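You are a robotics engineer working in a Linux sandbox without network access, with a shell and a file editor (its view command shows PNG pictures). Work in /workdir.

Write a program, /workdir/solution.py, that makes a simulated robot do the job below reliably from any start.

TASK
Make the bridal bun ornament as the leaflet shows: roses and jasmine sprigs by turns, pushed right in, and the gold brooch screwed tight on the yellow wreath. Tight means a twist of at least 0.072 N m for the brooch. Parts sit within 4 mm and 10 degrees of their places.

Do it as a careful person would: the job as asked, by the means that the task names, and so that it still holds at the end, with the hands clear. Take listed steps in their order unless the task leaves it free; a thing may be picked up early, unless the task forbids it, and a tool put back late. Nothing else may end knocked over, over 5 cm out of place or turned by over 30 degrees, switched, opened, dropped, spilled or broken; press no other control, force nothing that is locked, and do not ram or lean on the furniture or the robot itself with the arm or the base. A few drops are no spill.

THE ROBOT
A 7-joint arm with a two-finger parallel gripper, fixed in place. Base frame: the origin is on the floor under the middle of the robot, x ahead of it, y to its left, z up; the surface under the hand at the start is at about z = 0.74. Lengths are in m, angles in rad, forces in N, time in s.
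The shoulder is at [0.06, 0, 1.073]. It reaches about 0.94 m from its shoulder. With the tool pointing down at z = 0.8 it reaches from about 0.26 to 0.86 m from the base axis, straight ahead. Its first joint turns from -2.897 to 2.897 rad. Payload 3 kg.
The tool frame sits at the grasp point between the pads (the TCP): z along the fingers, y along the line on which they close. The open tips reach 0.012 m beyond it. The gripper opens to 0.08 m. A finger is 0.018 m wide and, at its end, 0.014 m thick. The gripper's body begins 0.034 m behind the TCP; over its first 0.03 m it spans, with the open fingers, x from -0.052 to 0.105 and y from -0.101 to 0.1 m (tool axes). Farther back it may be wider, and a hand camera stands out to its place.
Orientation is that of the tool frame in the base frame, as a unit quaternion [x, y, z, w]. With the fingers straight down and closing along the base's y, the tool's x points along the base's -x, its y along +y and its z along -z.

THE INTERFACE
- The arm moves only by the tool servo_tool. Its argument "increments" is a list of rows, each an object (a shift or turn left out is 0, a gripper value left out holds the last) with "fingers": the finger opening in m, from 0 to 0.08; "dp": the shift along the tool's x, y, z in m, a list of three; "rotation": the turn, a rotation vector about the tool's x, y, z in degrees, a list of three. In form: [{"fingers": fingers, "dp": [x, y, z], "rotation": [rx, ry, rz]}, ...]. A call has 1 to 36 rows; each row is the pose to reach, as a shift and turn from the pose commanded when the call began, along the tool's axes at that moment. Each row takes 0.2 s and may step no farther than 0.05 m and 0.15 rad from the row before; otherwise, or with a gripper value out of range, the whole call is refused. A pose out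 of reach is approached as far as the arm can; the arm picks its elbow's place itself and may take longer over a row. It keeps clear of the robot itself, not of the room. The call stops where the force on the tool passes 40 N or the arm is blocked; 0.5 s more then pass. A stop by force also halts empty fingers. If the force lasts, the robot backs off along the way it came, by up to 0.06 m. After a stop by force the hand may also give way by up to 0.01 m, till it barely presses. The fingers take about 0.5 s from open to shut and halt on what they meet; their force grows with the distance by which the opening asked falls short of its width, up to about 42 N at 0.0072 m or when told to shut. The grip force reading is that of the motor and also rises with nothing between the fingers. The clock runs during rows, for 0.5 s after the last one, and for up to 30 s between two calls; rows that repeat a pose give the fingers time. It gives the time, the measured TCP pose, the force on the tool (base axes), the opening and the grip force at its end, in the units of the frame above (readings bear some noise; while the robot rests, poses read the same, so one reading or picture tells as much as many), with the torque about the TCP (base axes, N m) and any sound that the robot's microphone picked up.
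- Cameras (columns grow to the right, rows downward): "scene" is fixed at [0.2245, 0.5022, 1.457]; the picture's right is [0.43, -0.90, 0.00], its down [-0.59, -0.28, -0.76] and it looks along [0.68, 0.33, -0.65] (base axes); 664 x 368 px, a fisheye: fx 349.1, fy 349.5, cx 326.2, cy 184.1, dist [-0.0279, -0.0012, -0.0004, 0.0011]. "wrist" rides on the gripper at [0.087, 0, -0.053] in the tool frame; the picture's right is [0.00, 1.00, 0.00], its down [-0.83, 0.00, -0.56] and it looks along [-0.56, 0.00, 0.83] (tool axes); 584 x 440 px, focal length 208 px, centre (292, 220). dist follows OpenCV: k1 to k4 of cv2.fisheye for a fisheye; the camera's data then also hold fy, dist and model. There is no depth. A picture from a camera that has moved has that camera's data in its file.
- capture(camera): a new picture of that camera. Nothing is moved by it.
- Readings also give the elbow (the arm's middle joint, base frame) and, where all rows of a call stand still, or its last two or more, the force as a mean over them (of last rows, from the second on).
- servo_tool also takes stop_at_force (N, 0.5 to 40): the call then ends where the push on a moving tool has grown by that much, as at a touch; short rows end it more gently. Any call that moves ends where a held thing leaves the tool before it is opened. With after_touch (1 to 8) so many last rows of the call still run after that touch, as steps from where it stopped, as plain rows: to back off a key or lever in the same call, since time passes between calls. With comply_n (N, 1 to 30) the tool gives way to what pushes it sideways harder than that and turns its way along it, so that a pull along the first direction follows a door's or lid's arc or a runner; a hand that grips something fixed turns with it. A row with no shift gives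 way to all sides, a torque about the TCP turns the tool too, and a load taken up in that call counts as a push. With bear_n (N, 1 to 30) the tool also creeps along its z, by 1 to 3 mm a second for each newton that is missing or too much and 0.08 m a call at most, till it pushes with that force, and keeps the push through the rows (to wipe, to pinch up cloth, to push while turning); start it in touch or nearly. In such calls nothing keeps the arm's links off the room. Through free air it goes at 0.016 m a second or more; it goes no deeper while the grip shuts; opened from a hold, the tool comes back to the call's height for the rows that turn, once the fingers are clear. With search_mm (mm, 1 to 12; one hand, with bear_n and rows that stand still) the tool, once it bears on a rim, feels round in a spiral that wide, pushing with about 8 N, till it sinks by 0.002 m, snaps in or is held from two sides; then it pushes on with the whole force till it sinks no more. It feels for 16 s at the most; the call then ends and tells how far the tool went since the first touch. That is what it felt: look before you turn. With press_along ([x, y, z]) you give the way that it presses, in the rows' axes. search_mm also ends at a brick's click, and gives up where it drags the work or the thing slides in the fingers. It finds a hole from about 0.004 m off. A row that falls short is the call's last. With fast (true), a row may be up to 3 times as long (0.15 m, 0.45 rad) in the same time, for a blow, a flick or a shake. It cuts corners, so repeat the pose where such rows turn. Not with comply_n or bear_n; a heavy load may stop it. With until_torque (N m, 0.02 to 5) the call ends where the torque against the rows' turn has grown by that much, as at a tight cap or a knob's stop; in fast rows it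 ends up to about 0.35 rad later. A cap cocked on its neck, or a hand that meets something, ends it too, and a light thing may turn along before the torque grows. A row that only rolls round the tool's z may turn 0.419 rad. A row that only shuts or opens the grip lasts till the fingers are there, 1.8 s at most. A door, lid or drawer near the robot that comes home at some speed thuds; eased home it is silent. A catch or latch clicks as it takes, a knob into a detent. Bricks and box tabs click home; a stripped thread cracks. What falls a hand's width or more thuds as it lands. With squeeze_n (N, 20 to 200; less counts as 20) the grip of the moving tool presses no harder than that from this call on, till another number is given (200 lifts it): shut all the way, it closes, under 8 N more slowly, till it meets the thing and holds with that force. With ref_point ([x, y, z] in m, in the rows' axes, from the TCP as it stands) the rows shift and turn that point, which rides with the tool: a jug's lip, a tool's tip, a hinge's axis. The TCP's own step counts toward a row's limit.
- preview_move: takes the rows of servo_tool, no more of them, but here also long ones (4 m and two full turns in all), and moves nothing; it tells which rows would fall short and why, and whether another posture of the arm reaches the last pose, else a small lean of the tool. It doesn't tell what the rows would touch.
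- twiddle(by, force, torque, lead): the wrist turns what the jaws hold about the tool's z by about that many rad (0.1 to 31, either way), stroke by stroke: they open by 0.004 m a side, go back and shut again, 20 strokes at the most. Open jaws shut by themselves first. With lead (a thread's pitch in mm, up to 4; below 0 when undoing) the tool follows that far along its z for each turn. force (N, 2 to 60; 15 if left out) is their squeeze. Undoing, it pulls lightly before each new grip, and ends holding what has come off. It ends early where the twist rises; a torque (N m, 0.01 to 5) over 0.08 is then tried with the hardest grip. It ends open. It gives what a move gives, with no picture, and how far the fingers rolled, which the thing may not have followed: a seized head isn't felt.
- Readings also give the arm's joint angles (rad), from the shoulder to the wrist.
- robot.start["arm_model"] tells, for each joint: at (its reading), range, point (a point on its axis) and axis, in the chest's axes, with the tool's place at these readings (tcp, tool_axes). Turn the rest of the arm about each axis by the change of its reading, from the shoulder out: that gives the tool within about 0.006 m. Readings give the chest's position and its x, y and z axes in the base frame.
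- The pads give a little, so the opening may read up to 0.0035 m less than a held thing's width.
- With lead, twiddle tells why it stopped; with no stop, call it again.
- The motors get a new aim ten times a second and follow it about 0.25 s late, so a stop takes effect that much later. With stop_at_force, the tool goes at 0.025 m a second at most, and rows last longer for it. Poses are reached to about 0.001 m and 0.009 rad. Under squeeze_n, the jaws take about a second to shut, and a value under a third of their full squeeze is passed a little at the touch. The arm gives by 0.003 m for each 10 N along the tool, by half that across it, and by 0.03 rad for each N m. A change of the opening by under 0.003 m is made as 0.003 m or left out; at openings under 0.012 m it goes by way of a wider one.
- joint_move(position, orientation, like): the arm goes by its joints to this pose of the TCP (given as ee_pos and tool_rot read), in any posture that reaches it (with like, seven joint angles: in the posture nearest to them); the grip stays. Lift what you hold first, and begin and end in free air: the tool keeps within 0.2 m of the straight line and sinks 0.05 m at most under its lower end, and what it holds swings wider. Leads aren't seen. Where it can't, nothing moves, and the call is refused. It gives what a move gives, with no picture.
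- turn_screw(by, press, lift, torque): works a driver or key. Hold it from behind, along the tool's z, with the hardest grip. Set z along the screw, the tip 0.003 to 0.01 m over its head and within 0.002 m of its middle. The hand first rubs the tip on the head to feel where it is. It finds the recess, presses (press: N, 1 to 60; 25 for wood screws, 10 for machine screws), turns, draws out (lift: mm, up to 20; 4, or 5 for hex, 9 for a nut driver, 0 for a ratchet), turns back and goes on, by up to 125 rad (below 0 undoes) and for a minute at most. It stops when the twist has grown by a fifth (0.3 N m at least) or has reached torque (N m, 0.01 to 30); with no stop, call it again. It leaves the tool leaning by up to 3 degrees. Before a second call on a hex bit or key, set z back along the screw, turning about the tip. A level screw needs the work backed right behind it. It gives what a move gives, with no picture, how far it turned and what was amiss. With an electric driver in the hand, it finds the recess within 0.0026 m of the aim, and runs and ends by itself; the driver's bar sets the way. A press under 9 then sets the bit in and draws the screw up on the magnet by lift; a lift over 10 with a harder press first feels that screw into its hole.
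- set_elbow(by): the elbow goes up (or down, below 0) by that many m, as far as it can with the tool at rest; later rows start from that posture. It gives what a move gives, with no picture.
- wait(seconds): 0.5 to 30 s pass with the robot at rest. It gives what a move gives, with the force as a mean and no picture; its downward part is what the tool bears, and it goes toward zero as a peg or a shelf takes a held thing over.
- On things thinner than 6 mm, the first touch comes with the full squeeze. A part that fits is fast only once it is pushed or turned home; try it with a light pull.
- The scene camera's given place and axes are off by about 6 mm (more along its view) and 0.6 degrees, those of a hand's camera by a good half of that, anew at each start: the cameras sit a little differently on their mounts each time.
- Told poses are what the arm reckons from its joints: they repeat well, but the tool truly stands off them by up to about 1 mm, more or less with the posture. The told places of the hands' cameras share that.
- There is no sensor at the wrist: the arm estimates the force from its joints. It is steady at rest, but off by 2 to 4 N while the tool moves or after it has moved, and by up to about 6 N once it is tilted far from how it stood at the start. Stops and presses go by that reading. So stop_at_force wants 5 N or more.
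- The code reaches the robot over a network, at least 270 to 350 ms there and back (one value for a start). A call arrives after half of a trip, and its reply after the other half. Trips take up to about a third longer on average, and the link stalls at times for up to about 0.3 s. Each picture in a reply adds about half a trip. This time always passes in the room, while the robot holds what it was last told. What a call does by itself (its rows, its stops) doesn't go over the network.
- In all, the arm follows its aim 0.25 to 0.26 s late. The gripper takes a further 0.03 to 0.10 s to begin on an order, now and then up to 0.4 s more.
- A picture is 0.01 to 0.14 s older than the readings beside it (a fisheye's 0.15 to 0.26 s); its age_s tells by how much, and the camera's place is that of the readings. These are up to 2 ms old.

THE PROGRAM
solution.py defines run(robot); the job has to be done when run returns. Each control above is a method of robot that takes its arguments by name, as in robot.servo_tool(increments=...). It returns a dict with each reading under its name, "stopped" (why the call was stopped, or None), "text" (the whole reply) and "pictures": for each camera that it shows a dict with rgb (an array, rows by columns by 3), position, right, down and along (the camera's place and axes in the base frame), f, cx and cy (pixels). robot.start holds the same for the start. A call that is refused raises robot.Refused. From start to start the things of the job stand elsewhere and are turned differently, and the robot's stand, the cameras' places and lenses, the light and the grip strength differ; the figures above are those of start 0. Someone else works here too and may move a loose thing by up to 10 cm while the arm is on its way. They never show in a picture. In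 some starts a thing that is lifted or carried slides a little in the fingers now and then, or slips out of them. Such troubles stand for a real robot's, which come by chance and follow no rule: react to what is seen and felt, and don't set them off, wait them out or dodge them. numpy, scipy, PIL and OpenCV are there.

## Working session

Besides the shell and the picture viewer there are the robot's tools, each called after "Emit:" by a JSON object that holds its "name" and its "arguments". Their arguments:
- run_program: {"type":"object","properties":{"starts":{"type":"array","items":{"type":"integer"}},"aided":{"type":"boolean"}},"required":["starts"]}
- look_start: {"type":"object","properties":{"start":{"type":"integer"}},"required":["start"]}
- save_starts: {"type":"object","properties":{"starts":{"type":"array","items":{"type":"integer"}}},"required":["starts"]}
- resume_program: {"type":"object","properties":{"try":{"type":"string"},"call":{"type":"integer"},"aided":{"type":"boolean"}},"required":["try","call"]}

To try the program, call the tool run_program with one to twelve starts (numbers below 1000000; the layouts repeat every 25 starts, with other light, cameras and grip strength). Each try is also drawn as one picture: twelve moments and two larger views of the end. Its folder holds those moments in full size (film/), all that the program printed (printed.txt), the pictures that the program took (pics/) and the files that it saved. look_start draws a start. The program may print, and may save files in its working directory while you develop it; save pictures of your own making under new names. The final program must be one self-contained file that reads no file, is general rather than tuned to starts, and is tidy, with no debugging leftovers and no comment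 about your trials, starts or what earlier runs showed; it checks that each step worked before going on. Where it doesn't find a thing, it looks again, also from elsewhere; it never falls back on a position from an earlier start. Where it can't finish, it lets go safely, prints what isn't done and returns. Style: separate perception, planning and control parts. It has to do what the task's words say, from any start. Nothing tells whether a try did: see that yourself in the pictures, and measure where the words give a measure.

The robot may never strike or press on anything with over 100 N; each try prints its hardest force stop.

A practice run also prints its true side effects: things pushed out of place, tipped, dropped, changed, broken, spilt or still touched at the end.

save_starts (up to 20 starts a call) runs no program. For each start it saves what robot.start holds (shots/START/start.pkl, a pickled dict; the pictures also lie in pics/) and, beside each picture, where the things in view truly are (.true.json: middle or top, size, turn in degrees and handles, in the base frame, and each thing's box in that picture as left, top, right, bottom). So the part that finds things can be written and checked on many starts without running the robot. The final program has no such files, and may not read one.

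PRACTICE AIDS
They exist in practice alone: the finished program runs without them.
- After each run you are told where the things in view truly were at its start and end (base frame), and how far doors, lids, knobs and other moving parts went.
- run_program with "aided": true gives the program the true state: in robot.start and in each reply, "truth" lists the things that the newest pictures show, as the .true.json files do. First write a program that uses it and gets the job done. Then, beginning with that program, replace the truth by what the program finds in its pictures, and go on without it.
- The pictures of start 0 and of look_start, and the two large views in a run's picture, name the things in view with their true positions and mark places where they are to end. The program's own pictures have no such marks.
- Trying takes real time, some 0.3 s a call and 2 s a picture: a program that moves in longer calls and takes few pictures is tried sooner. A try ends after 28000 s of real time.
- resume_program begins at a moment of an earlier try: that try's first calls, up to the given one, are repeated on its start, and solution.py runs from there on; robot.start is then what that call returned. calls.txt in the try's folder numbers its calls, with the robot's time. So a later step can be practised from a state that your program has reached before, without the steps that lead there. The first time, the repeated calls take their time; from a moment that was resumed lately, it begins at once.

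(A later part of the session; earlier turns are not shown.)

```bash
cd /workdir; head -130 runs/012_start4/dbg.txt | tail -112 | cut -c1-230
```

```text
48.6 close_ups w80.1 F[-2 -1  0] err [-0.5  1.5 -1.5] 0.6  
  view 9 close_ups 
50.7 close_ups w80.1 F[-3 -1 -1] err [ 0.8  0.2 -0.4] 0.3  
  view 10 close_ups 
TAKE rose [ -29. -110.   12.] a60 c1.5 err [0.3 1.1 0.5] 2 tilt 90
55.4 take w37.2 F[-2  1  0] err [-1.1  0.3 -0.3] 0.4  
  view 11 take 
58.7 take w37.2 F[ 0 -1 -2] err [ 0.7 -0.5 -0.2] 0.1  
60.0 take w10.1 F[-1  1 -2]   
61.2 take w36.7 F[-1  1 -2]   
63.0 take w36.7 F[-1 -1 -1] err [-0.4 -0.2  0.7] 0.2  
SETBACK the fingers missed
JUDGE 
70.9 close_ups w79.8 F[ 0 -1 -1] err [-0.1  0.5 -0.3] 0.3  
  view 12 close_ups 
72.9 close_ups w79.8 F[-1  0 -2] err [-0.1  0.3  0. ] 0.4  
  view 13 close_ups 
TAKE rose [-36. -97.   6.] a70 c5.3 err [-0.1  1.   1.1] -1 tilt 90
76.7 take w37.2 F[-1  1 -3] err [-0.1 -0.  -0. ] 0.5  
  view 14 take 
80.1 take w37.2 F[-1  0  0] err [0.3 0.1 0.3] 0.4  
81.4 take w10.4 F[-2  0  0]   
82.8 take w37.2 F[-1  1 -1]   
84.5 take w37.2 F[-1 -1 -2] err [-0.2 -0.3 -0.4] 0.4  
SETBACK the fingers missed
JUDGE 
93.3 close_ups w79.8 F[-3 -2  0] err [-0.6 -0.6  0.2] 0.4  
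  view 15 close_ups 
95.3 close_ups w79.8 F[-2 -1  1] err [-0.1  0.1  0.3] 0.6  
  view 16 close_ups 
TAKE rose [ 137. -162.    1.] a-70 c1.4 err [0.  0.9 0.1] 0 tilt 72
98.5 take w36.7 F[ 0 -1  0] err [-0.2  0.9  0.3] 0.6  
  view 17 take 
101.9 take w36.7 F[-1 -1  0] err [ 0.4 -0.9 -0. ] 0.3  
103.2 take w11.2 F[-1 -1  0]   
104.5 take w37.0 F[-1 -1  0]   
106.2 take w37.0 F[-2 -1 -2] err [ 0.  -0.   0.1] 0.3  
SETBACK the fingers missed
JUDGE 
114.0 close_ups w79.8 F[-1  0  1] err [-0.5 -0.2 -1. ] 0.3  
  view 18 close_ups 
116.1 close_ups w79.8 F[-1 -1  0] err [ 0.3 -0.4  0.2] 0.3  
  view 19 close_ups 
SETBACK the rose is not where it was
121.7 tour w79.8 F[-1 -2 -2] err [-0.   0.7  0.2] 0.4  
  view 20 tour 
124.7 tour w79.8 F[ 0 -1 -1] err [-0.4 -0.3 -0.7] 0.4  
  view 21 tour 
127.6 tour w79.8 F[-1 -2  0] err [-2.3 -1.1  0.4] 0.7  
  view 22 tour 
133.5 tour w79.8 F[-1 -1 -2] err [-0.5 -1.6  0.3] 0.2  
  view 23 tour 
136.6 tour w79.8 F[-2  0 -1] err [ 0.  -0.3  0. ] 0.2  
  view 24 tour 
139.2 tour w79.8 F[-2  0  0] err [-0.2  0.8 -0.1] 0.5  
  view 25 tour 
JUDGE 
155.2 close_ups w79.8 F[-1 -1 -2] err [-2.2 -1.6  0.8] 0.4  
  view 26 close_ups 
157.6 close_ups w79.8 F[-2 -1 -1] err [-0.3  0.9  0.4] 0.2  
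  view 27 close_ups 
TAKE jasmine [-221.  106.   14.] a35 c0.2 err [-0.6  0.4  1.8] -1 tilt 59
163.5 take w37.0 F[-1 -1 -1] err [ 0.4 -0.2 -1. ] 0.3  
  view 28 take 
166.8 take w37.0 F[-2 -3 -1] err [ 0.2  0.  -0.2] 0.5  
168.1 take w10.1 F[-4 -1 -1]   
169.4 take w37.0 F[-3 -1 -1]   
171.1 take w37.0 F[-4 -1 -1] err [ 0.3 -0.6 -0.7] 0.2  
SETBACK the fingers missed
177.8 tour w80.1 F[-2 -2 -2] err [ 1.4  0.5 -0.8] 0.1  
  view 29 tour 
180.7 tour w80.1 F[ 0 -3 -1] err [-0.8 -0.6  1.1] 0.3  
  view 30 tour 
184.2 tour w80.1 F[-1 -1 -1] err [-0.8  1.4  1.6] 0.5  
  view 31 tour 
190.9 tour w80.1 F[-2 -1 -1] err [0.4 1.5 0.9] 0.2  
  view 32 tour 
193.8 tour w80.1 F[-2 -1 -1] err [-0.2 -0.5 -1. ] 0.3  
  view 33 tour 
196.5 tour w80.1 F[-2  0 -1] err [-0.5 -0.2  0.5] 0.2  
  view 34 tour 
JUDGE 
214.7 close_ups w80.1 F[-3 -1  1] err [-0.6 -0.4 -0.5] 0.4  
  view 35 close_ups 
217.0 close_ups w80.1 F[-2 -1 -1] err [ 0.7  0.6 -0.4] 0.1  
  view 36 close_ups 
TAKE jasmine [181. -58.  13.] a-70 c2.4 err [-0.6  0.6  0.5] -2 tilt 90
222.5 take w31.9 F[ 0  0 -1] err [ 1.3  0.8 -0.4] 0.2  
  view 37 take 
226.7 take w31.9 F[-1  0  0] err [-1.8 -0.8  0.5] 0.2  
228.0 take w9.8 F[-2 -1  0]   
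229.3 take w32.5 F[-2 -1  0]   
230.9 take w32.5 F[-1  0 -3] err [-0.4  0.2 -0.3] 0.3  
SETBACK the fingers missed
232.5 raise_elbow w32.5 F[-2  0 -2]   
235.6 tour w80.1 F[-1  0 -1] err [ 0.2 -0.2 -0.4] 0.2  
  view 38 tour 
238.2 tour w80.1 F[-1 -1 -1] err [1.1 0.3 1.1] 0.5  
  view 39 tour 
241.2 tour w80.1 F[-1 -2  0] err [ 0.3 -0.3  1.2] 0.4  
  view 40 tour 
247.3 tour w80.1 F[-3  0 -3] err [-0.4 -0.5  0.7] 0.4  
  view 41 tour 
250.2 tour w80.1 F[-1  0  0] err [ 1.8 -0.4 -1.8] 0.8  
  view 42 tour 
252.9 tour w80.1 F[-2  0  0] err [-0.9 -0.9  0.7] 0.6  
  view 43 tour 
JUDGE 
267.4 close_ups w80.1 F[-2 -2  0] err [ 0.9 -0.2 -0.1] 0.5  
  view 44 close_ups 
269.5 close_ups w80.1 F[-2  1  0] err [-1.2 -0.7  0.1] 0.2  
  view 45 close_ups 
```

```bash
cd /workdir && wc -l src/*.py && cat src/00_head.py src/03_const.py src/05_geom.py src/06_hand.py
```

```text
   17 src/00_head.py
   53 src/03_const.py
   87 src/05_geom.py
   26 src/06_hand.py
  257 src/10_view.py
  481 src/12_scene.py
  106 src/20_arm.py
  188 src/22_route.py
  190 src/24_grasp.py
   77 src/30_rig.py
  193 src/40_job.py
 1675 total
"""Makes the bridal bun ornament: five roses and five jasmine sprigs by turns in the
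bun's eyelets, then the wreath on the post, then the brooch screwed down on it.

The file has four parts: geometry, perception (wrist camera only), planning and control.
"""
from dataclasses import dataclass, field, replace
from functools import cached_property, lru_cache
from itertools import product

import cv2
import numpy as np
from scipy import ndimage
from scipy.optimize import least_squares
from scipy.spatial import KDTree
from scipy.spatial.distance import cdist
from scipy.spatial.transform import Rotation

# =============================================================================
# The parts' measures (m). The board frame lies in the middle of the board's top face,
# x along the board and y away from the robot. A pin's places count along its axis from
# the middle of the head, towards the bloom.
# =============================================================================

TABLE_Z = 0.74
BOARD_HALF = np.array([0.32, 0.115])
BOARD_THICK = 0.012

HOLDERS = np.array([(side * x, y, 0.026) for side in (-1, 1) for x, y in
                    ((0.135, -0.075), (0.135, 0.0), (0.135, 0.075), (0.2, -0.04), (0.2, 0.04))])
HOLDER_RADIUS, HOLDER_BORE = 0.009, 0.0024
STANDS = np.array([(-0.275, 0.0, 0.008), (0.27, 0.0, 0.008)])

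BUN_ON_BOARD = np.array([0.0, 0.01, 0.0])
EYELET_RING, EYELET_HEIGHT, EYELET_RIM = 0.0448, 0.0567, 0.00575
EYELET_LEAN = np.radians(25.0)
PLATE_HEIGHT, PLATE_RADIUS, POST_HEIGHT = 0.063, 0.011, 0.082

LEAFLET_WIDTH, LEAFLET_LENGTH, LEAFLET_LEAN = 0.42, 0.282, np.radians(20.0)

HEAD_RADIUS, HEAD_TOP, CALYX_FOOT, PIN_TIP = 0.0135, 0.01, -0.018, -0.042
STOCK = {"rose": 5, "jasmine": 5, "wreath": 1, "brooch": 1}
PIN_KINDS, SEATED_HEIGHT = ("rose", "jasmine"), 0.018

# The convex pieces of each kind of pin: their tint and outline as (place, radius).
STALK = (("stalk", ((PIN_TIP, 0.0005), (-0.04, 0.0013), (-0.037, 0.002), (CALYX_FOOT, 0.002))),
         ("stalk", ((CALYX_FOOT, 0.005), (-0.013, 0.0056))),
         ("stalk", ((-0.013, 0.0056), (-0.009, 0.0072))))
OUTLINES = {
    "rose": STALK + (("red", ((-0.009, 0.007), (-0.0065, 0.01), (-0.003, 0.0122),
                              (0.005, 0.0135), (0.008, 0.0103), (HEAD_TOP, 0.0068))),),
    "jasmine": STALK + (("white", ((-0.0055, 0.0078), (-0.0038, 0.0108), (0.0005, 0.013),
                                   (0.003, 0.0118), (0.0085, 0.0066), (0.0102, 0.0015))),),
}



# Rings of balls that fill each kind of part: (place, the ring's radius, the balls' radius, count).
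PIN_BULK = ((0.0, 0.0038, 0.0102, 6), (-0.014, 0.0, 0.0065, 1), (-0.022, 0.0, 0.003, 1),
            (-0.028, 0.0, 0.003, 1), (-0.034, 0.0, 0.003, 1), (-0.04, 0.0, 0.002, 1))
BULK = {"rose": PIN_BULK, "jasmine": PIN_BULK,
        "wreath": ((-0.008, 0.023, 0.0065, 16), (-0.008, 0.013, 0.005, 10), (-0.005, 0.004, 0.006, 6)),
        "brooch": ((-0.009, 0.007, 0.0105, 8),)}

# The wreath's and the brooch's face as rings of colour: (weight, tint, inner and outer radius),
# and the round edges on their tops: (radius, colour weights that make the inside the brighter).
FACES = {"wreath": ((1.5, "yellow", 0.018, 0.026), (-1.5, "yellow", 0.0, 0.012),
                    (0.5, "white", 0.004, 0.009)),
         "brooch": ((0.8, "red", 0.0, 0.006), (0.9, "white", 0.009, 0.014))}
TOP_EDGES = {"wreath": ((0.009, (0.3, 0.3, 0.3)), (0.0033, (-0.3, -0.3, -0.3))),
             "brooch": ((0.008, (0.5, -1.0, 0.0)),)}
# =============================================================================
# Geometry
# =============================================================================

UP = np.array([0.0, 0.0, 1.0])
TOOL_DOWN = np.diag([-1.0, 1.0, -1.0])


def norm(v):
    return np.linalg.norm(v, axis=-1)


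def unit(v):
    v = np.asarray(v, float)
    return v / np.maximum(norm(v), 1e-12)[..., None]


def turn(rotvec):
    return Rotation.from_rotvec(rotvec).as_matrix()


def rotvec_of(matrix):
    return Rotation.from_matrix(matrix).as_rotvec()


def angle_between(a, b):
    return np.arccos(np.clip(np.sum(unit(a) * unit(b), axis=-1), -1.0, 1.0))


def wrap(angle):
    return (angle + np.pi) % (2 * np.pi) - np.pi


def heading(angle):
    angle = np.asarray(angle, float)
    return np.stack([np.cos(angle), np.sin(angle), np.zeros_like(angle)], axis=-1)


def across(axis):
    """Two unit vectors square to an axis, the first of them level."""
    side = np.cross(UP, axis)
    side = unit(side) if norm(side) > 1e-6 else np.array([1.0, 0.0, 0.0])
    return side, np.cross(axis, side)


def frame(rotation, position):
    rotation, position = np.asarray(rotation, float), np.asarray(position, float)
    pose = np.zeros(np.broadcast_shapes(rotation.shape[:-2], position.shape[:-1]) + (4, 4))
    pose[..., :3, :3], pose[..., :3, 3], pose[..., 3, 3] = rotation, position, 1.0
    return pose


def shifted(pose, shift):
    return frame(pose[..., :3, :3], pose[..., :3, 3] + shift)


def carry(pose, points):
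    """Points given in a frame, expressed outside it."""
    return np.asarray(points, float) @ pose[:3, :3].T + pose[:3, 3]


def local(pose, points):
    """Points given outside a frame, expressed in it."""
    return (np.asarray(points, float) - pose[:3, 3]) @ pose[:3, :3]


def line(start, end, step):
    """The poses on the straight way to a pose, at most `step` apart, the start left out."""
    shift, swing = end[:3, 3] - start[:3, 3], rotvec_of(end[:3, :3] @ start[:3, :3].T)
    count = int(max(norm(shift), norm(swing) / 3) / step) + 1
    shares = np.arange(1, count + 1)[:, None] / count
    return frame(turn(shares * swing) @ start[:3, :3], start[:3, 3] + shares * shift)


def tool_rotation(yaw, lean=(0.0, 0.0, 0.0)):
    """The tool with its camera facing along `yaw` and its fingers swung towards the level
    vector `lean` by that vector's length."""
    return turn(np.cross(lean, UP)) @ turn(np.multiply.outer(yaw, UP)) @ TOOL_DOWN


def yaw_and_lean(rotation):
    fingers = rotation[..., :, 2]
    lean = unit(fingers * [1.0, 1.0, 0.0]) * angle_between(fingers, -UP)[..., None]
    upright = turn(-np.cross(lean, UP)) @ rotation @ TOOL_DOWN
    return np.arctan2(upright[..., 1, 0], upright[..., 0, 0]), lean


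CAMERA_ON_TOOL = np.array([0.087, 0.0, -0.053])
FINGERTIP = 0.0124
FINGER_BOXES, SIGHT_BOXES = 6, 7


def hand_boxes(opening):
    """The hand as boxes in the tool frame (low corners, high corners): the two finger
    tips, the rest of the fingers, the body, what is mounted on it, and the flange."""
    gap = opening / 2
    finger = [((-0.009, gap, -0.006), (0.009, gap + 0.015, FINGERTIP)),
              ((-0.01, gap + 0.003, -0.013), (0.01, gap + 0.021, -0.005)),
              ((-0.0105, gap + 0.003, -0.034), (0.0105, gap + 0.0265, -0.013))]
    boxes = []
    for low, high in finger:
        boxes += [(low, high), ((low[0], -high[1], low[2]), (high[0], -low[1], high[2]))]
    boxes += [((-0.02, -0.103, -0.108), (0.02, 0.102, -0.034)),
              ((-0.03, -0.09, -0.11), (0.03, 0.09, -0.06)),
              ((-0.052, -0.017, -0.082), (-0.02, 0.017, -0.044)),
              ((0.073, -0.017, -0.085), (0.097, 0.017, -0.049)),
              ((0.097, -0.017, -0.085), (0.109, 0.017, -0.055)),
              ((0.02, -0.008, -0.1), (0.08, 0.008, -0.066)),
              ((-0.045, -0.093, -0.156), (0.045, 0.1, -0.108))]
    boxes = np.array(boxes)
    return boxes[:, 0], boxes[:, 1]
```

```bash
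cd /workdir && cat src/20_arm.py src/22_route.py
```

```text
# =============================================================================
# Planning
# =============================================================================

FAR, ROUTE_ROOM, CRUISE_Z = 0.04, 0.014, 1.1
STATE_SCALE = np.array([1.0, 1.0, 1.0, 0.15, 0.15, 0.15, 0.0])
CLEAR_SIGHT = np.radians(20.0)
HOVER, LET_GO_OPENING, REGRIP_COST, GOOD_COST = 0.045, 0.032, 3.0, 4.5
ROLLS, FINE_ROLLS = np.radians(np.arange(0, 360, 10)), np.radians(np.arange(0, 360, 5))
SLANTS = np.radians([*range(-170, 181, 10), 35, 45, 55])

# Grips of a pin: the place gripped, its width, then its depths between the fingers and the
# fingers' openings, each with a cost. The styles are (skew, by the stem).
HEAD_GRIP = (0.0, 0.027, ((0.004, 0.0), (0.0065, 0.25), (0.009, 1.5)), ((0.037, 0.0), (0.032, 0.5)))
STEM_GRIP = (-0.032, 0.004, ((0.006, 1.0), (0.0095, 2.0)), ((0.018, 0.0), (0.012, 0.3)))
MAKESHIFT_STYLES = ((0.0, False), (0.0, True), *((skew, False) for skew in np.radians([-30, -15, 15, 30])))

# How a pin may be laid down: its stem's dip, its head's height over the board and a cost.
LAYING_DIPS = tuple(zip(np.radians([15, 0, -10, -20, -48, -90]), (0.0155, 0.015, 0.0155, 0.0155, 0.015, 0.012),
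                        (0.0, 0.1, 0.3, 1.5, 4.0, 6.0)))

# Where the camera stops to survey the bench, in the board's frame: (target, eye, yaw in degrees).
FRONT_STOPS = [((x, -0.03, 0), (0.9 * x, -0.14, 0.25), 90) for x in (0.28, -0.28)]
BUN_STOPS = [((0, 0, 0.03), eye, yaw) for eye, yaw in (
    ((-0.02, -0.01, 0.22), 20), ((0, -0.14, 0.2), 90), ((0.07, -0.02, 0.22), 175),
    ((0.02, 0.03, 0.24), 265))]
BACK_STOPS = [((x, 0.01, 0), (x, 0.04, 0.27), 255) for x in (-0.24, 0.26)]
SURVEY_STOPS = [FRONT_STOPS[0], ((0, -0.03, 0), (0, -0.14, 0.25), 90), FRONT_STOPS[1],
                BACK_STOPS[0], BUN_STOPS[3], BACK_STOPS[1]]


class Arm:
    """The arm's kinematics, for many postures at once."""

    def __init__(self, start):
        model = start["arm_model"]
        chest = frame(np.transpose(start["chest axes"]), start["chest position"])
        self.reading = np.array(model["at"])
        self.low, self.high = np.transpose(model["range"])
        self.points = carry(chest, model["point"])
        self.axes = unit(np.array(model["axis"]) @ chest[:3, :3].T)
        tool_axes = Rotation.from_matrix(np.transpose(model["tool_axes"])).as_matrix()
        self.tool = chest @ frame(tool_axes, model["tcp"])
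        self.shoulder = self.points[0]

    def chain(self, joints):
        """The tool's poses, and a point on each joint's axis with that axis."""
        pose = np.tile(np.eye(4), (len(joints), 1, 1))
        points, axes = [], []
        for point, axis, angles in zip(self.points, self.axes, (joints - self.reading).T):
            points.append(pose[:, :3, :3] @ point + pose[:, :3, 3])
            axes.append(pose[:, :3, :3] @ axis)
            rotation = turn(np.outer(angles, axis))
            pose = pose @ frame(rotation, point - rotation @ point)
        return pose @ self.tool, np.stack(points, 1), np.stack(axes, 1)

    def solve(self, poses, joints, steps, mobility=np.ones(7)):
        """Postures near the given ones that reach the poses, and by how far they miss."""
        for step in range(steps + 1):
            tool, points, axes = self.chain(joints)
            error = np.hstack([poses[:, :3, 3] - tool[:, :3, 3],
                               0.2 * rotvec_of(poses[:, :3, :3] @ tool[:, :3, :3].swapaxes(1, 2))])
            if step < steps:
                effect = np.concatenate([np.cross(axes, tool[:, None, :3, 3] - points), 0.2 * axes], 2)
                moving = effect * mobility[:, None]
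                gram = effect.swapaxes(1, 2) @ moving + 2e-5 * np.eye(6)
                change = (moving @ np.linalg.solve(gram, error[..., None]))[..., 0]
                joints = joints + change / np.maximum(1.0, np.abs(change).max(1, keepdims=True) / 0.4)
        return joints, norm(error)

    def bearing(self, points):
        offset = points - self.shoulder
        return np.arctan2(offset[..., 1], offset[..., 0])

    def roll(self, poses):
        """The tool's yaw against the arm's bearing, within the last joint's range."""
        middle = -(self.low[6] + self.high[6]) / 2
        yaw, _ = yaw_and_lean(poses[..., :3, :3])
        return middle + wrap(yaw - self.bearing(poses[..., :3, 3]) - middle)

    def postures(self, poses):
        """For each pose the elbow-up posture and its strain; infinite if out of easy reach."""
        seed = np.tile([0.0, 0.7, 0.0, 1.6, 0.0, 0.8, 0.0], (len(poses), 1))
        seed[:, 0] = self.bearing(poses[:, :3, 3] - 0.2 * poses[:, :3, 2])
        seed[:, 6] = -self.roll(poses)
        joints, miss = self.solve(poses, seed, 14, np.array([1, 1, 0.15, 1, 0.6, 1, 0.6]))
        room = np.minimum(joints - self.low, self.high - joints).min(1)
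        strain = (2.0 * ramp(-joints[:, 3], -1.0, -0.6) + ramp(-room, -0.45, -0.15)
                  + ramp(-np.abs(joints[:, 5]), -0.35, -0.1) * (0.3 + np.abs(joints[:, 4]))
                  + 0.3 * np.abs(joints[:, 4]) + np.abs(joints[:, 2]))
        easy = ((miss < 0.001) & (room > 0.15) & (joints[:, 3] > 0.65)
                & (np.abs(joints[:, 4]) < 1.9) & (np.abs(joints[:, 2]) < 0.7))
        return joints, np.where(easy, strain, np.inf)

    def balls(self, joints):
        """The centres of balls that cover the wrist, the forearm and the elbow, and their radii."""
        tool, points, axes = self.chain(joints)
        tip, fingers = tool[:, :3, 3], tool[:, :3, 2]
        elbow, wrist, forearm, hinge = points[:, 3], points[:, 5], axes[:, 4], axes[:, 5]
        centres = [tip - 0.17 * fingers, tip - 0.21 * fingers, tip - 0.25 * fingers, wrist,
                   wrist + 0.075 * hinge, wrist - 0.075 * hinge,
                   wrist - 0.1 * forearm, wrist - 0.2 * forearm, wrist - 0.3 * forearm, elbow]
        radii = [0.047, 0.047, 0.047, 0.055, 0.056, 0.056, 0.08, 0.08, 0.07, 0.09]
        return np.stack(centres, 1), np.array(radii)




def box_gap(points, low, high):
    """The distance from points to a box, below zero inside it."""
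    beyond = [np.maximum(low[k] - points[..., k], points[..., k] - high[k]) for k in range(3)]
    outside = np.sqrt(sum(np.maximum(length, 0) ** 2 for length in beyond))
    return outside + np.minimum(np.maximum(np.maximum(beyond[0], beyond[1]), beyond[2]), 0)


@lru_cache(maxsize=None)
def padded_hand(opening):
    """The hand's boxes, all but the fingers with some room to spare, and points on their edges."""
    low, high = hand_boxes(opening)
    spare = np.where(np.arange(len(low)) < FINGER_BOXES, 0.0, 0.002)[:, None]
    low, high, points = low - spare, high + spare, []
    for first, last, extra in zip(low, high, spare):
        counts = np.ceil((last - first) / (0.02 if extra else 0.008)).astype(int) + 1
        grid = np.stack(np.meshgrid(*map(np.linspace, first, last, counts)), -1).reshape(-1, 3)
        points.append(grid[(np.isclose(grid, first) | np.isclose(grid, last)).sum(1) > 1])
    return np.float32(low), np.float32(high), np.float32(np.vstack(points))


@dataclass
class Obstacles:
    """What the robot keeps clear of: slabs (frame, low corner, high corner) and balls."""
    slabs: list
    balls: np.ndarray = field(default_factory=lambda: np.zeros((0, 4)))

    def gap(self, points):
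        """The distance from each point to the nearest obstacle."""
        gaps = np.min([box_gap(local(pose, points), low, high) for pose, low, high in self.slabs], 0)
        apart = cdist(points.reshape(-1, 3), self.balls[:, :3]) - self.balls[:, 3]
        return np.minimum(gaps, apart.min(1, initial=1.0).reshape(gaps.shape))

    def hand_gap(self, poses, opening, held=None):
        """The distance from the hand, and the part in it, to the nearest obstacle at each pose."""
        low, high, points = padded_hand(round(opening, 3))
        gaps = np.full(len(poses), FAR)
        for pose, first, last in self.slabs:
            inner = np.float32(np.linalg.inv(pose) @ poses)
            near = np.flatnonzero(box_gap(inner[:, :3, 3], first, last) < 0.2 + FAR)
            placed = points @ inner[near, :3, :3].swapaxes(1, 2) + inner[near, None, :3, 3]
            gaps[near] = np.minimum(gaps[near], box_gap(placed, first, last).min(1))
        centres = np.float32((self.balls[:, :3] - poses[:, None, :3, 3]) @ poses[:, :3, :3])
        which, ball = np.nonzero(box_gap(centres, low.min(0), high.max(0)) - self.balls[:, 3]
                                 < np.where(gaps > 0, gaps, -1.0)[:, None])
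        centres = centres[which, ball]
        apart = np.min([box_gap(centres, first, last) for first, last in zip(low, high)], 0)
        np.minimum.at(gaps, which, apart - self.balls[ball, 3])
        if held is not None:
            balls = held.balls
            placed = balls[:, :3] @ poses[:, :3, :3].swapaxes(1, 2) + poses[:, None, :3, 3]
            gaps = np.minimum(gaps, (self.gap(placed) - balls[:, 3]).min(1))
        return gaps

    def arm_gap(self, arm, joints):
        centres, radii = arm.balls(joints)
        return (self.gap(centres) - radii).min(1)


def unknown_room():
    """Before the bench is mapped, everything up to the leaflet's height counts as taken."""
    return Obstacles([(np.eye(4), (-9, -9, -9), (9, 9, TABLE_Z + LEAFLET_LENGTH))])


def obstacles_at(bench, parts=()):
    left, right, _ = bench.edges
    face = bench.leaflet @ frame(turn([-LEAFLET_LEAN, 0, 0]), [0, 0, 0])
    half = LEAFLET_WIDTH / 2 + 0.025
    slabs = [(bench.board, (-9, -9, -9), (9, 9, -BOARD_THICK)),
             (bench.board, (*-BOARD_HALF, -9), (*BOARD_HALF, 0)),
             (face, (-half, -0.003, -9), (half, 0.2, LEAFLET_LENGTH + 0.01)),
             (bench.board, (right - 0.02, -9, -9), (9, 9, 9)),
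             (bench.board, (-9, -0.25, -9), (left, 9, 9)),
             (bench.board, (-9, 0.45, -9), (9, 9, 9))]
    balls = [bench.fixtures, *(part.balls for part in parts)]
    balls += [[[*(spot + height * UP), 0.02]] for spot in bench.clutter for height in (0.02, 0.05)]
    return Obstacles(slabs, np.vstack(balls))


def pose_states(arm, poses):
    """Poses as (x, y, z, yaw, lean x, lean y, 0); the yaw runs as the last joint can turn."""
    _, lean = yaw_and_lean(poses[:, :3, :3])
    return np.column_stack([poses[:, :3, 3], arm.bearing(poses[:, :3, 3]) + arm.roll(poses), lean])


def state_poses(states):
    return frame(tool_rotation(states[:, 3], states[:, 4:]), states[:, :3])


def strides(poses):
    """The shifts and the turns between successive poses."""
    turns = rotvec_of(poses[1:, :3, :3] @ poses[:-1, :3, :3].swapaxes(1, 2))
    return norm(np.diff(poses[:, :3, 3], axis=0)), norm(turns)


def resample(states, steps):
    """States along a path whose legs take the given numbers of steps."""
    clock = np.concatenate([[0.0], np.cumsum(steps + 1e-6)])
    ticks = np.linspace(0, clock[-1], int(np.ceil(clock[-1])) + 1)
    return np.column_stack([np.interp(ticks, clock, column) for column in states.T])


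def detours(start, goal, home):
    """Paths between two states, the shortest first: straight, or rising, drawing in towards
    `home` and setting the tool upright on the way."""
    paths = [np.array([start, goal])]
    for rise, draw, lean in product((0, 0.03, 0.06, 0.1, 0.16, 0.24), (0, 0.07, 0.15), (1, 0.3)):
        ends = np.array([start, goal])
        ends[:, 2] = np.maximum(ends[:, 2], min(ends[:, 2].max() + rise, CRUISE_Z))
        ends[:, :2] += draw * unit(home[:2] - ends[:, :2])
        ends[:, 4:] *= lean
        paths.append(np.array([start, *ends, goal]))
    return sorted(paths, key=lambda path: norm(np.diff(path, axis=0) * STATE_SCALE).sum())


def track(arm, joints, poses, obstacles):
    """The posture in which the arm ends when it follows the poses; None if it can't, or
    if it would touch something."""
    trail = [np.asarray(joints, float)]
    for pose in poses:
        reached, miss = arm.solve(pose[None], trail[-1][None], 2)
        room = np.minimum(reached - arm.low, arm.high - reached)
        was = np.minimum(trail[0] - arm.low, arm.high - trail[0])
        if miss[0] > 0.002 or np.any(room < np.minimum(0.06, was - 0.01)):
            return None
        trail.append(reached[0])
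    gaps = obstacles.arm_gap(arm, np.array(trail))
    return trail[-1] if gaps.min() > min(0.006, gaps[0] - 0.002) else None


def plan_route(arm, joints, start, goal, obstacles, opening, held=None):
    """The rows of a free way from pose to pose, slower where it is narrow, and the posture
    at its end; None if there is no such way."""
    for path in detours(*pose_states(arm, np.array([start, goal])), arm.shoulder):
        states = resample(path, norm(np.diff(path, axis=0) * STATE_SCALE) / 0.008)
        poses = state_poses(states)
        gaps = obstacles.hand_gap(poses, opening, held)
        eased = 0.001 * np.arange(-1, len(gaps) - 1)
        if np.any(gaps < np.minimum(ROUTE_ROOM, np.minimum(gaps[0] + eased, gaps[-1] + eased[::-1]))):
            continue
        shifts, turns = strides(poses)
        pace = np.clip(np.minimum(gaps[1:], gaps[:-1]) / FAR, 0.25, 1.0)
        rows = state_poses(resample(states, np.maximum(shifts / 0.042, turns / 0.135) / pace))[1:]
        posture = track(arm, joints, rows, obstacles)
        if posture is not None:
            return rows, posture
    return None


def pose_costs(arm, obstacles, poses, opening, room, back=None, held=None):
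    """What speaks against each pose: tight room for the hand, there or on the straight way
    `back`, or a strained arm. Infinite if the room is under `room[0]`; room beyond `room[1]`
    gains nothing."""
    gaps = obstacles.hand_gap(poses, opening, held)
    for share in () if back is None else (0.15, 0.3, 0.6, 1.0):
        free = gaps > room[0]
        gaps[free] = np.minimum(gaps[free], obstacles.hand_gap(shifted(poses[free], share * back), opening))
    costs = np.where(gaps > room[0], 2.0 * ramp(-gaps, -room[1], -room[0]) ** 2, np.inf)
    free = np.flatnonzero(np.isfinite(costs))
    if len(free):
        joints, strain = arm.postures(poses[free])
        costs[free] += np.where(obstacles.arm_gap(arm, joints) > 0.012, strain, np.inf)
    return costs


def ranked(costs):
    """The indices of the finite costs, the lowest first."""
    return np.argsort(costs)[:np.isfinite(costs).sum()]


def vantages(arm, obstacles, target, eye, yaw, opening, held=None):
    """Poses that show the target from about the wished eye and yaw, the best first."""
    span = norm(eye - target)
    inward = unit((arm.shoulder - eye) * [1, 1, 0])
    eyes = [eye + span * (draw * inward + rise * UP)
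            for draw in (0, 0.2, 0.45) for rise in (0, 0.25, 0.6)]
    options = list(product(eyes, np.radians(np.arange(-180, 180, 15)), np.radians([-30, -15, 0, 20])))
    eyes, swings, tips = map(np.array, zip(*options))
    rotations = tool_rotation(yaw + swings, -tips[:, None] * heading(yaw + swings))
    poses = frame(rotations, eyes - rotations @ CAMERA_ON_TOOL)
    sight = ((target - eyes)[:, None] @ rotations)[:, 0]
    off_middle = np.hypot(np.arctan2(-sight[:, 0], sight[:, 2]) - CLEAR_SIGHT,
                          0.6 * np.arcsin(unit(sight)[:, 1]))
    costs = 4 * norm(eyes - eye) / span + 1.5 * np.abs(swings) + 5 * off_middle ** 2
    fit = np.flatnonzero(off_middle < np.radians(24))
    costs = costs[fit] + 0.5 * pose_costs(arm, obstacles, poses[fit], opening, (0.015, 0.03), held=held)
    return poses[fit][ranked(costs)]
```

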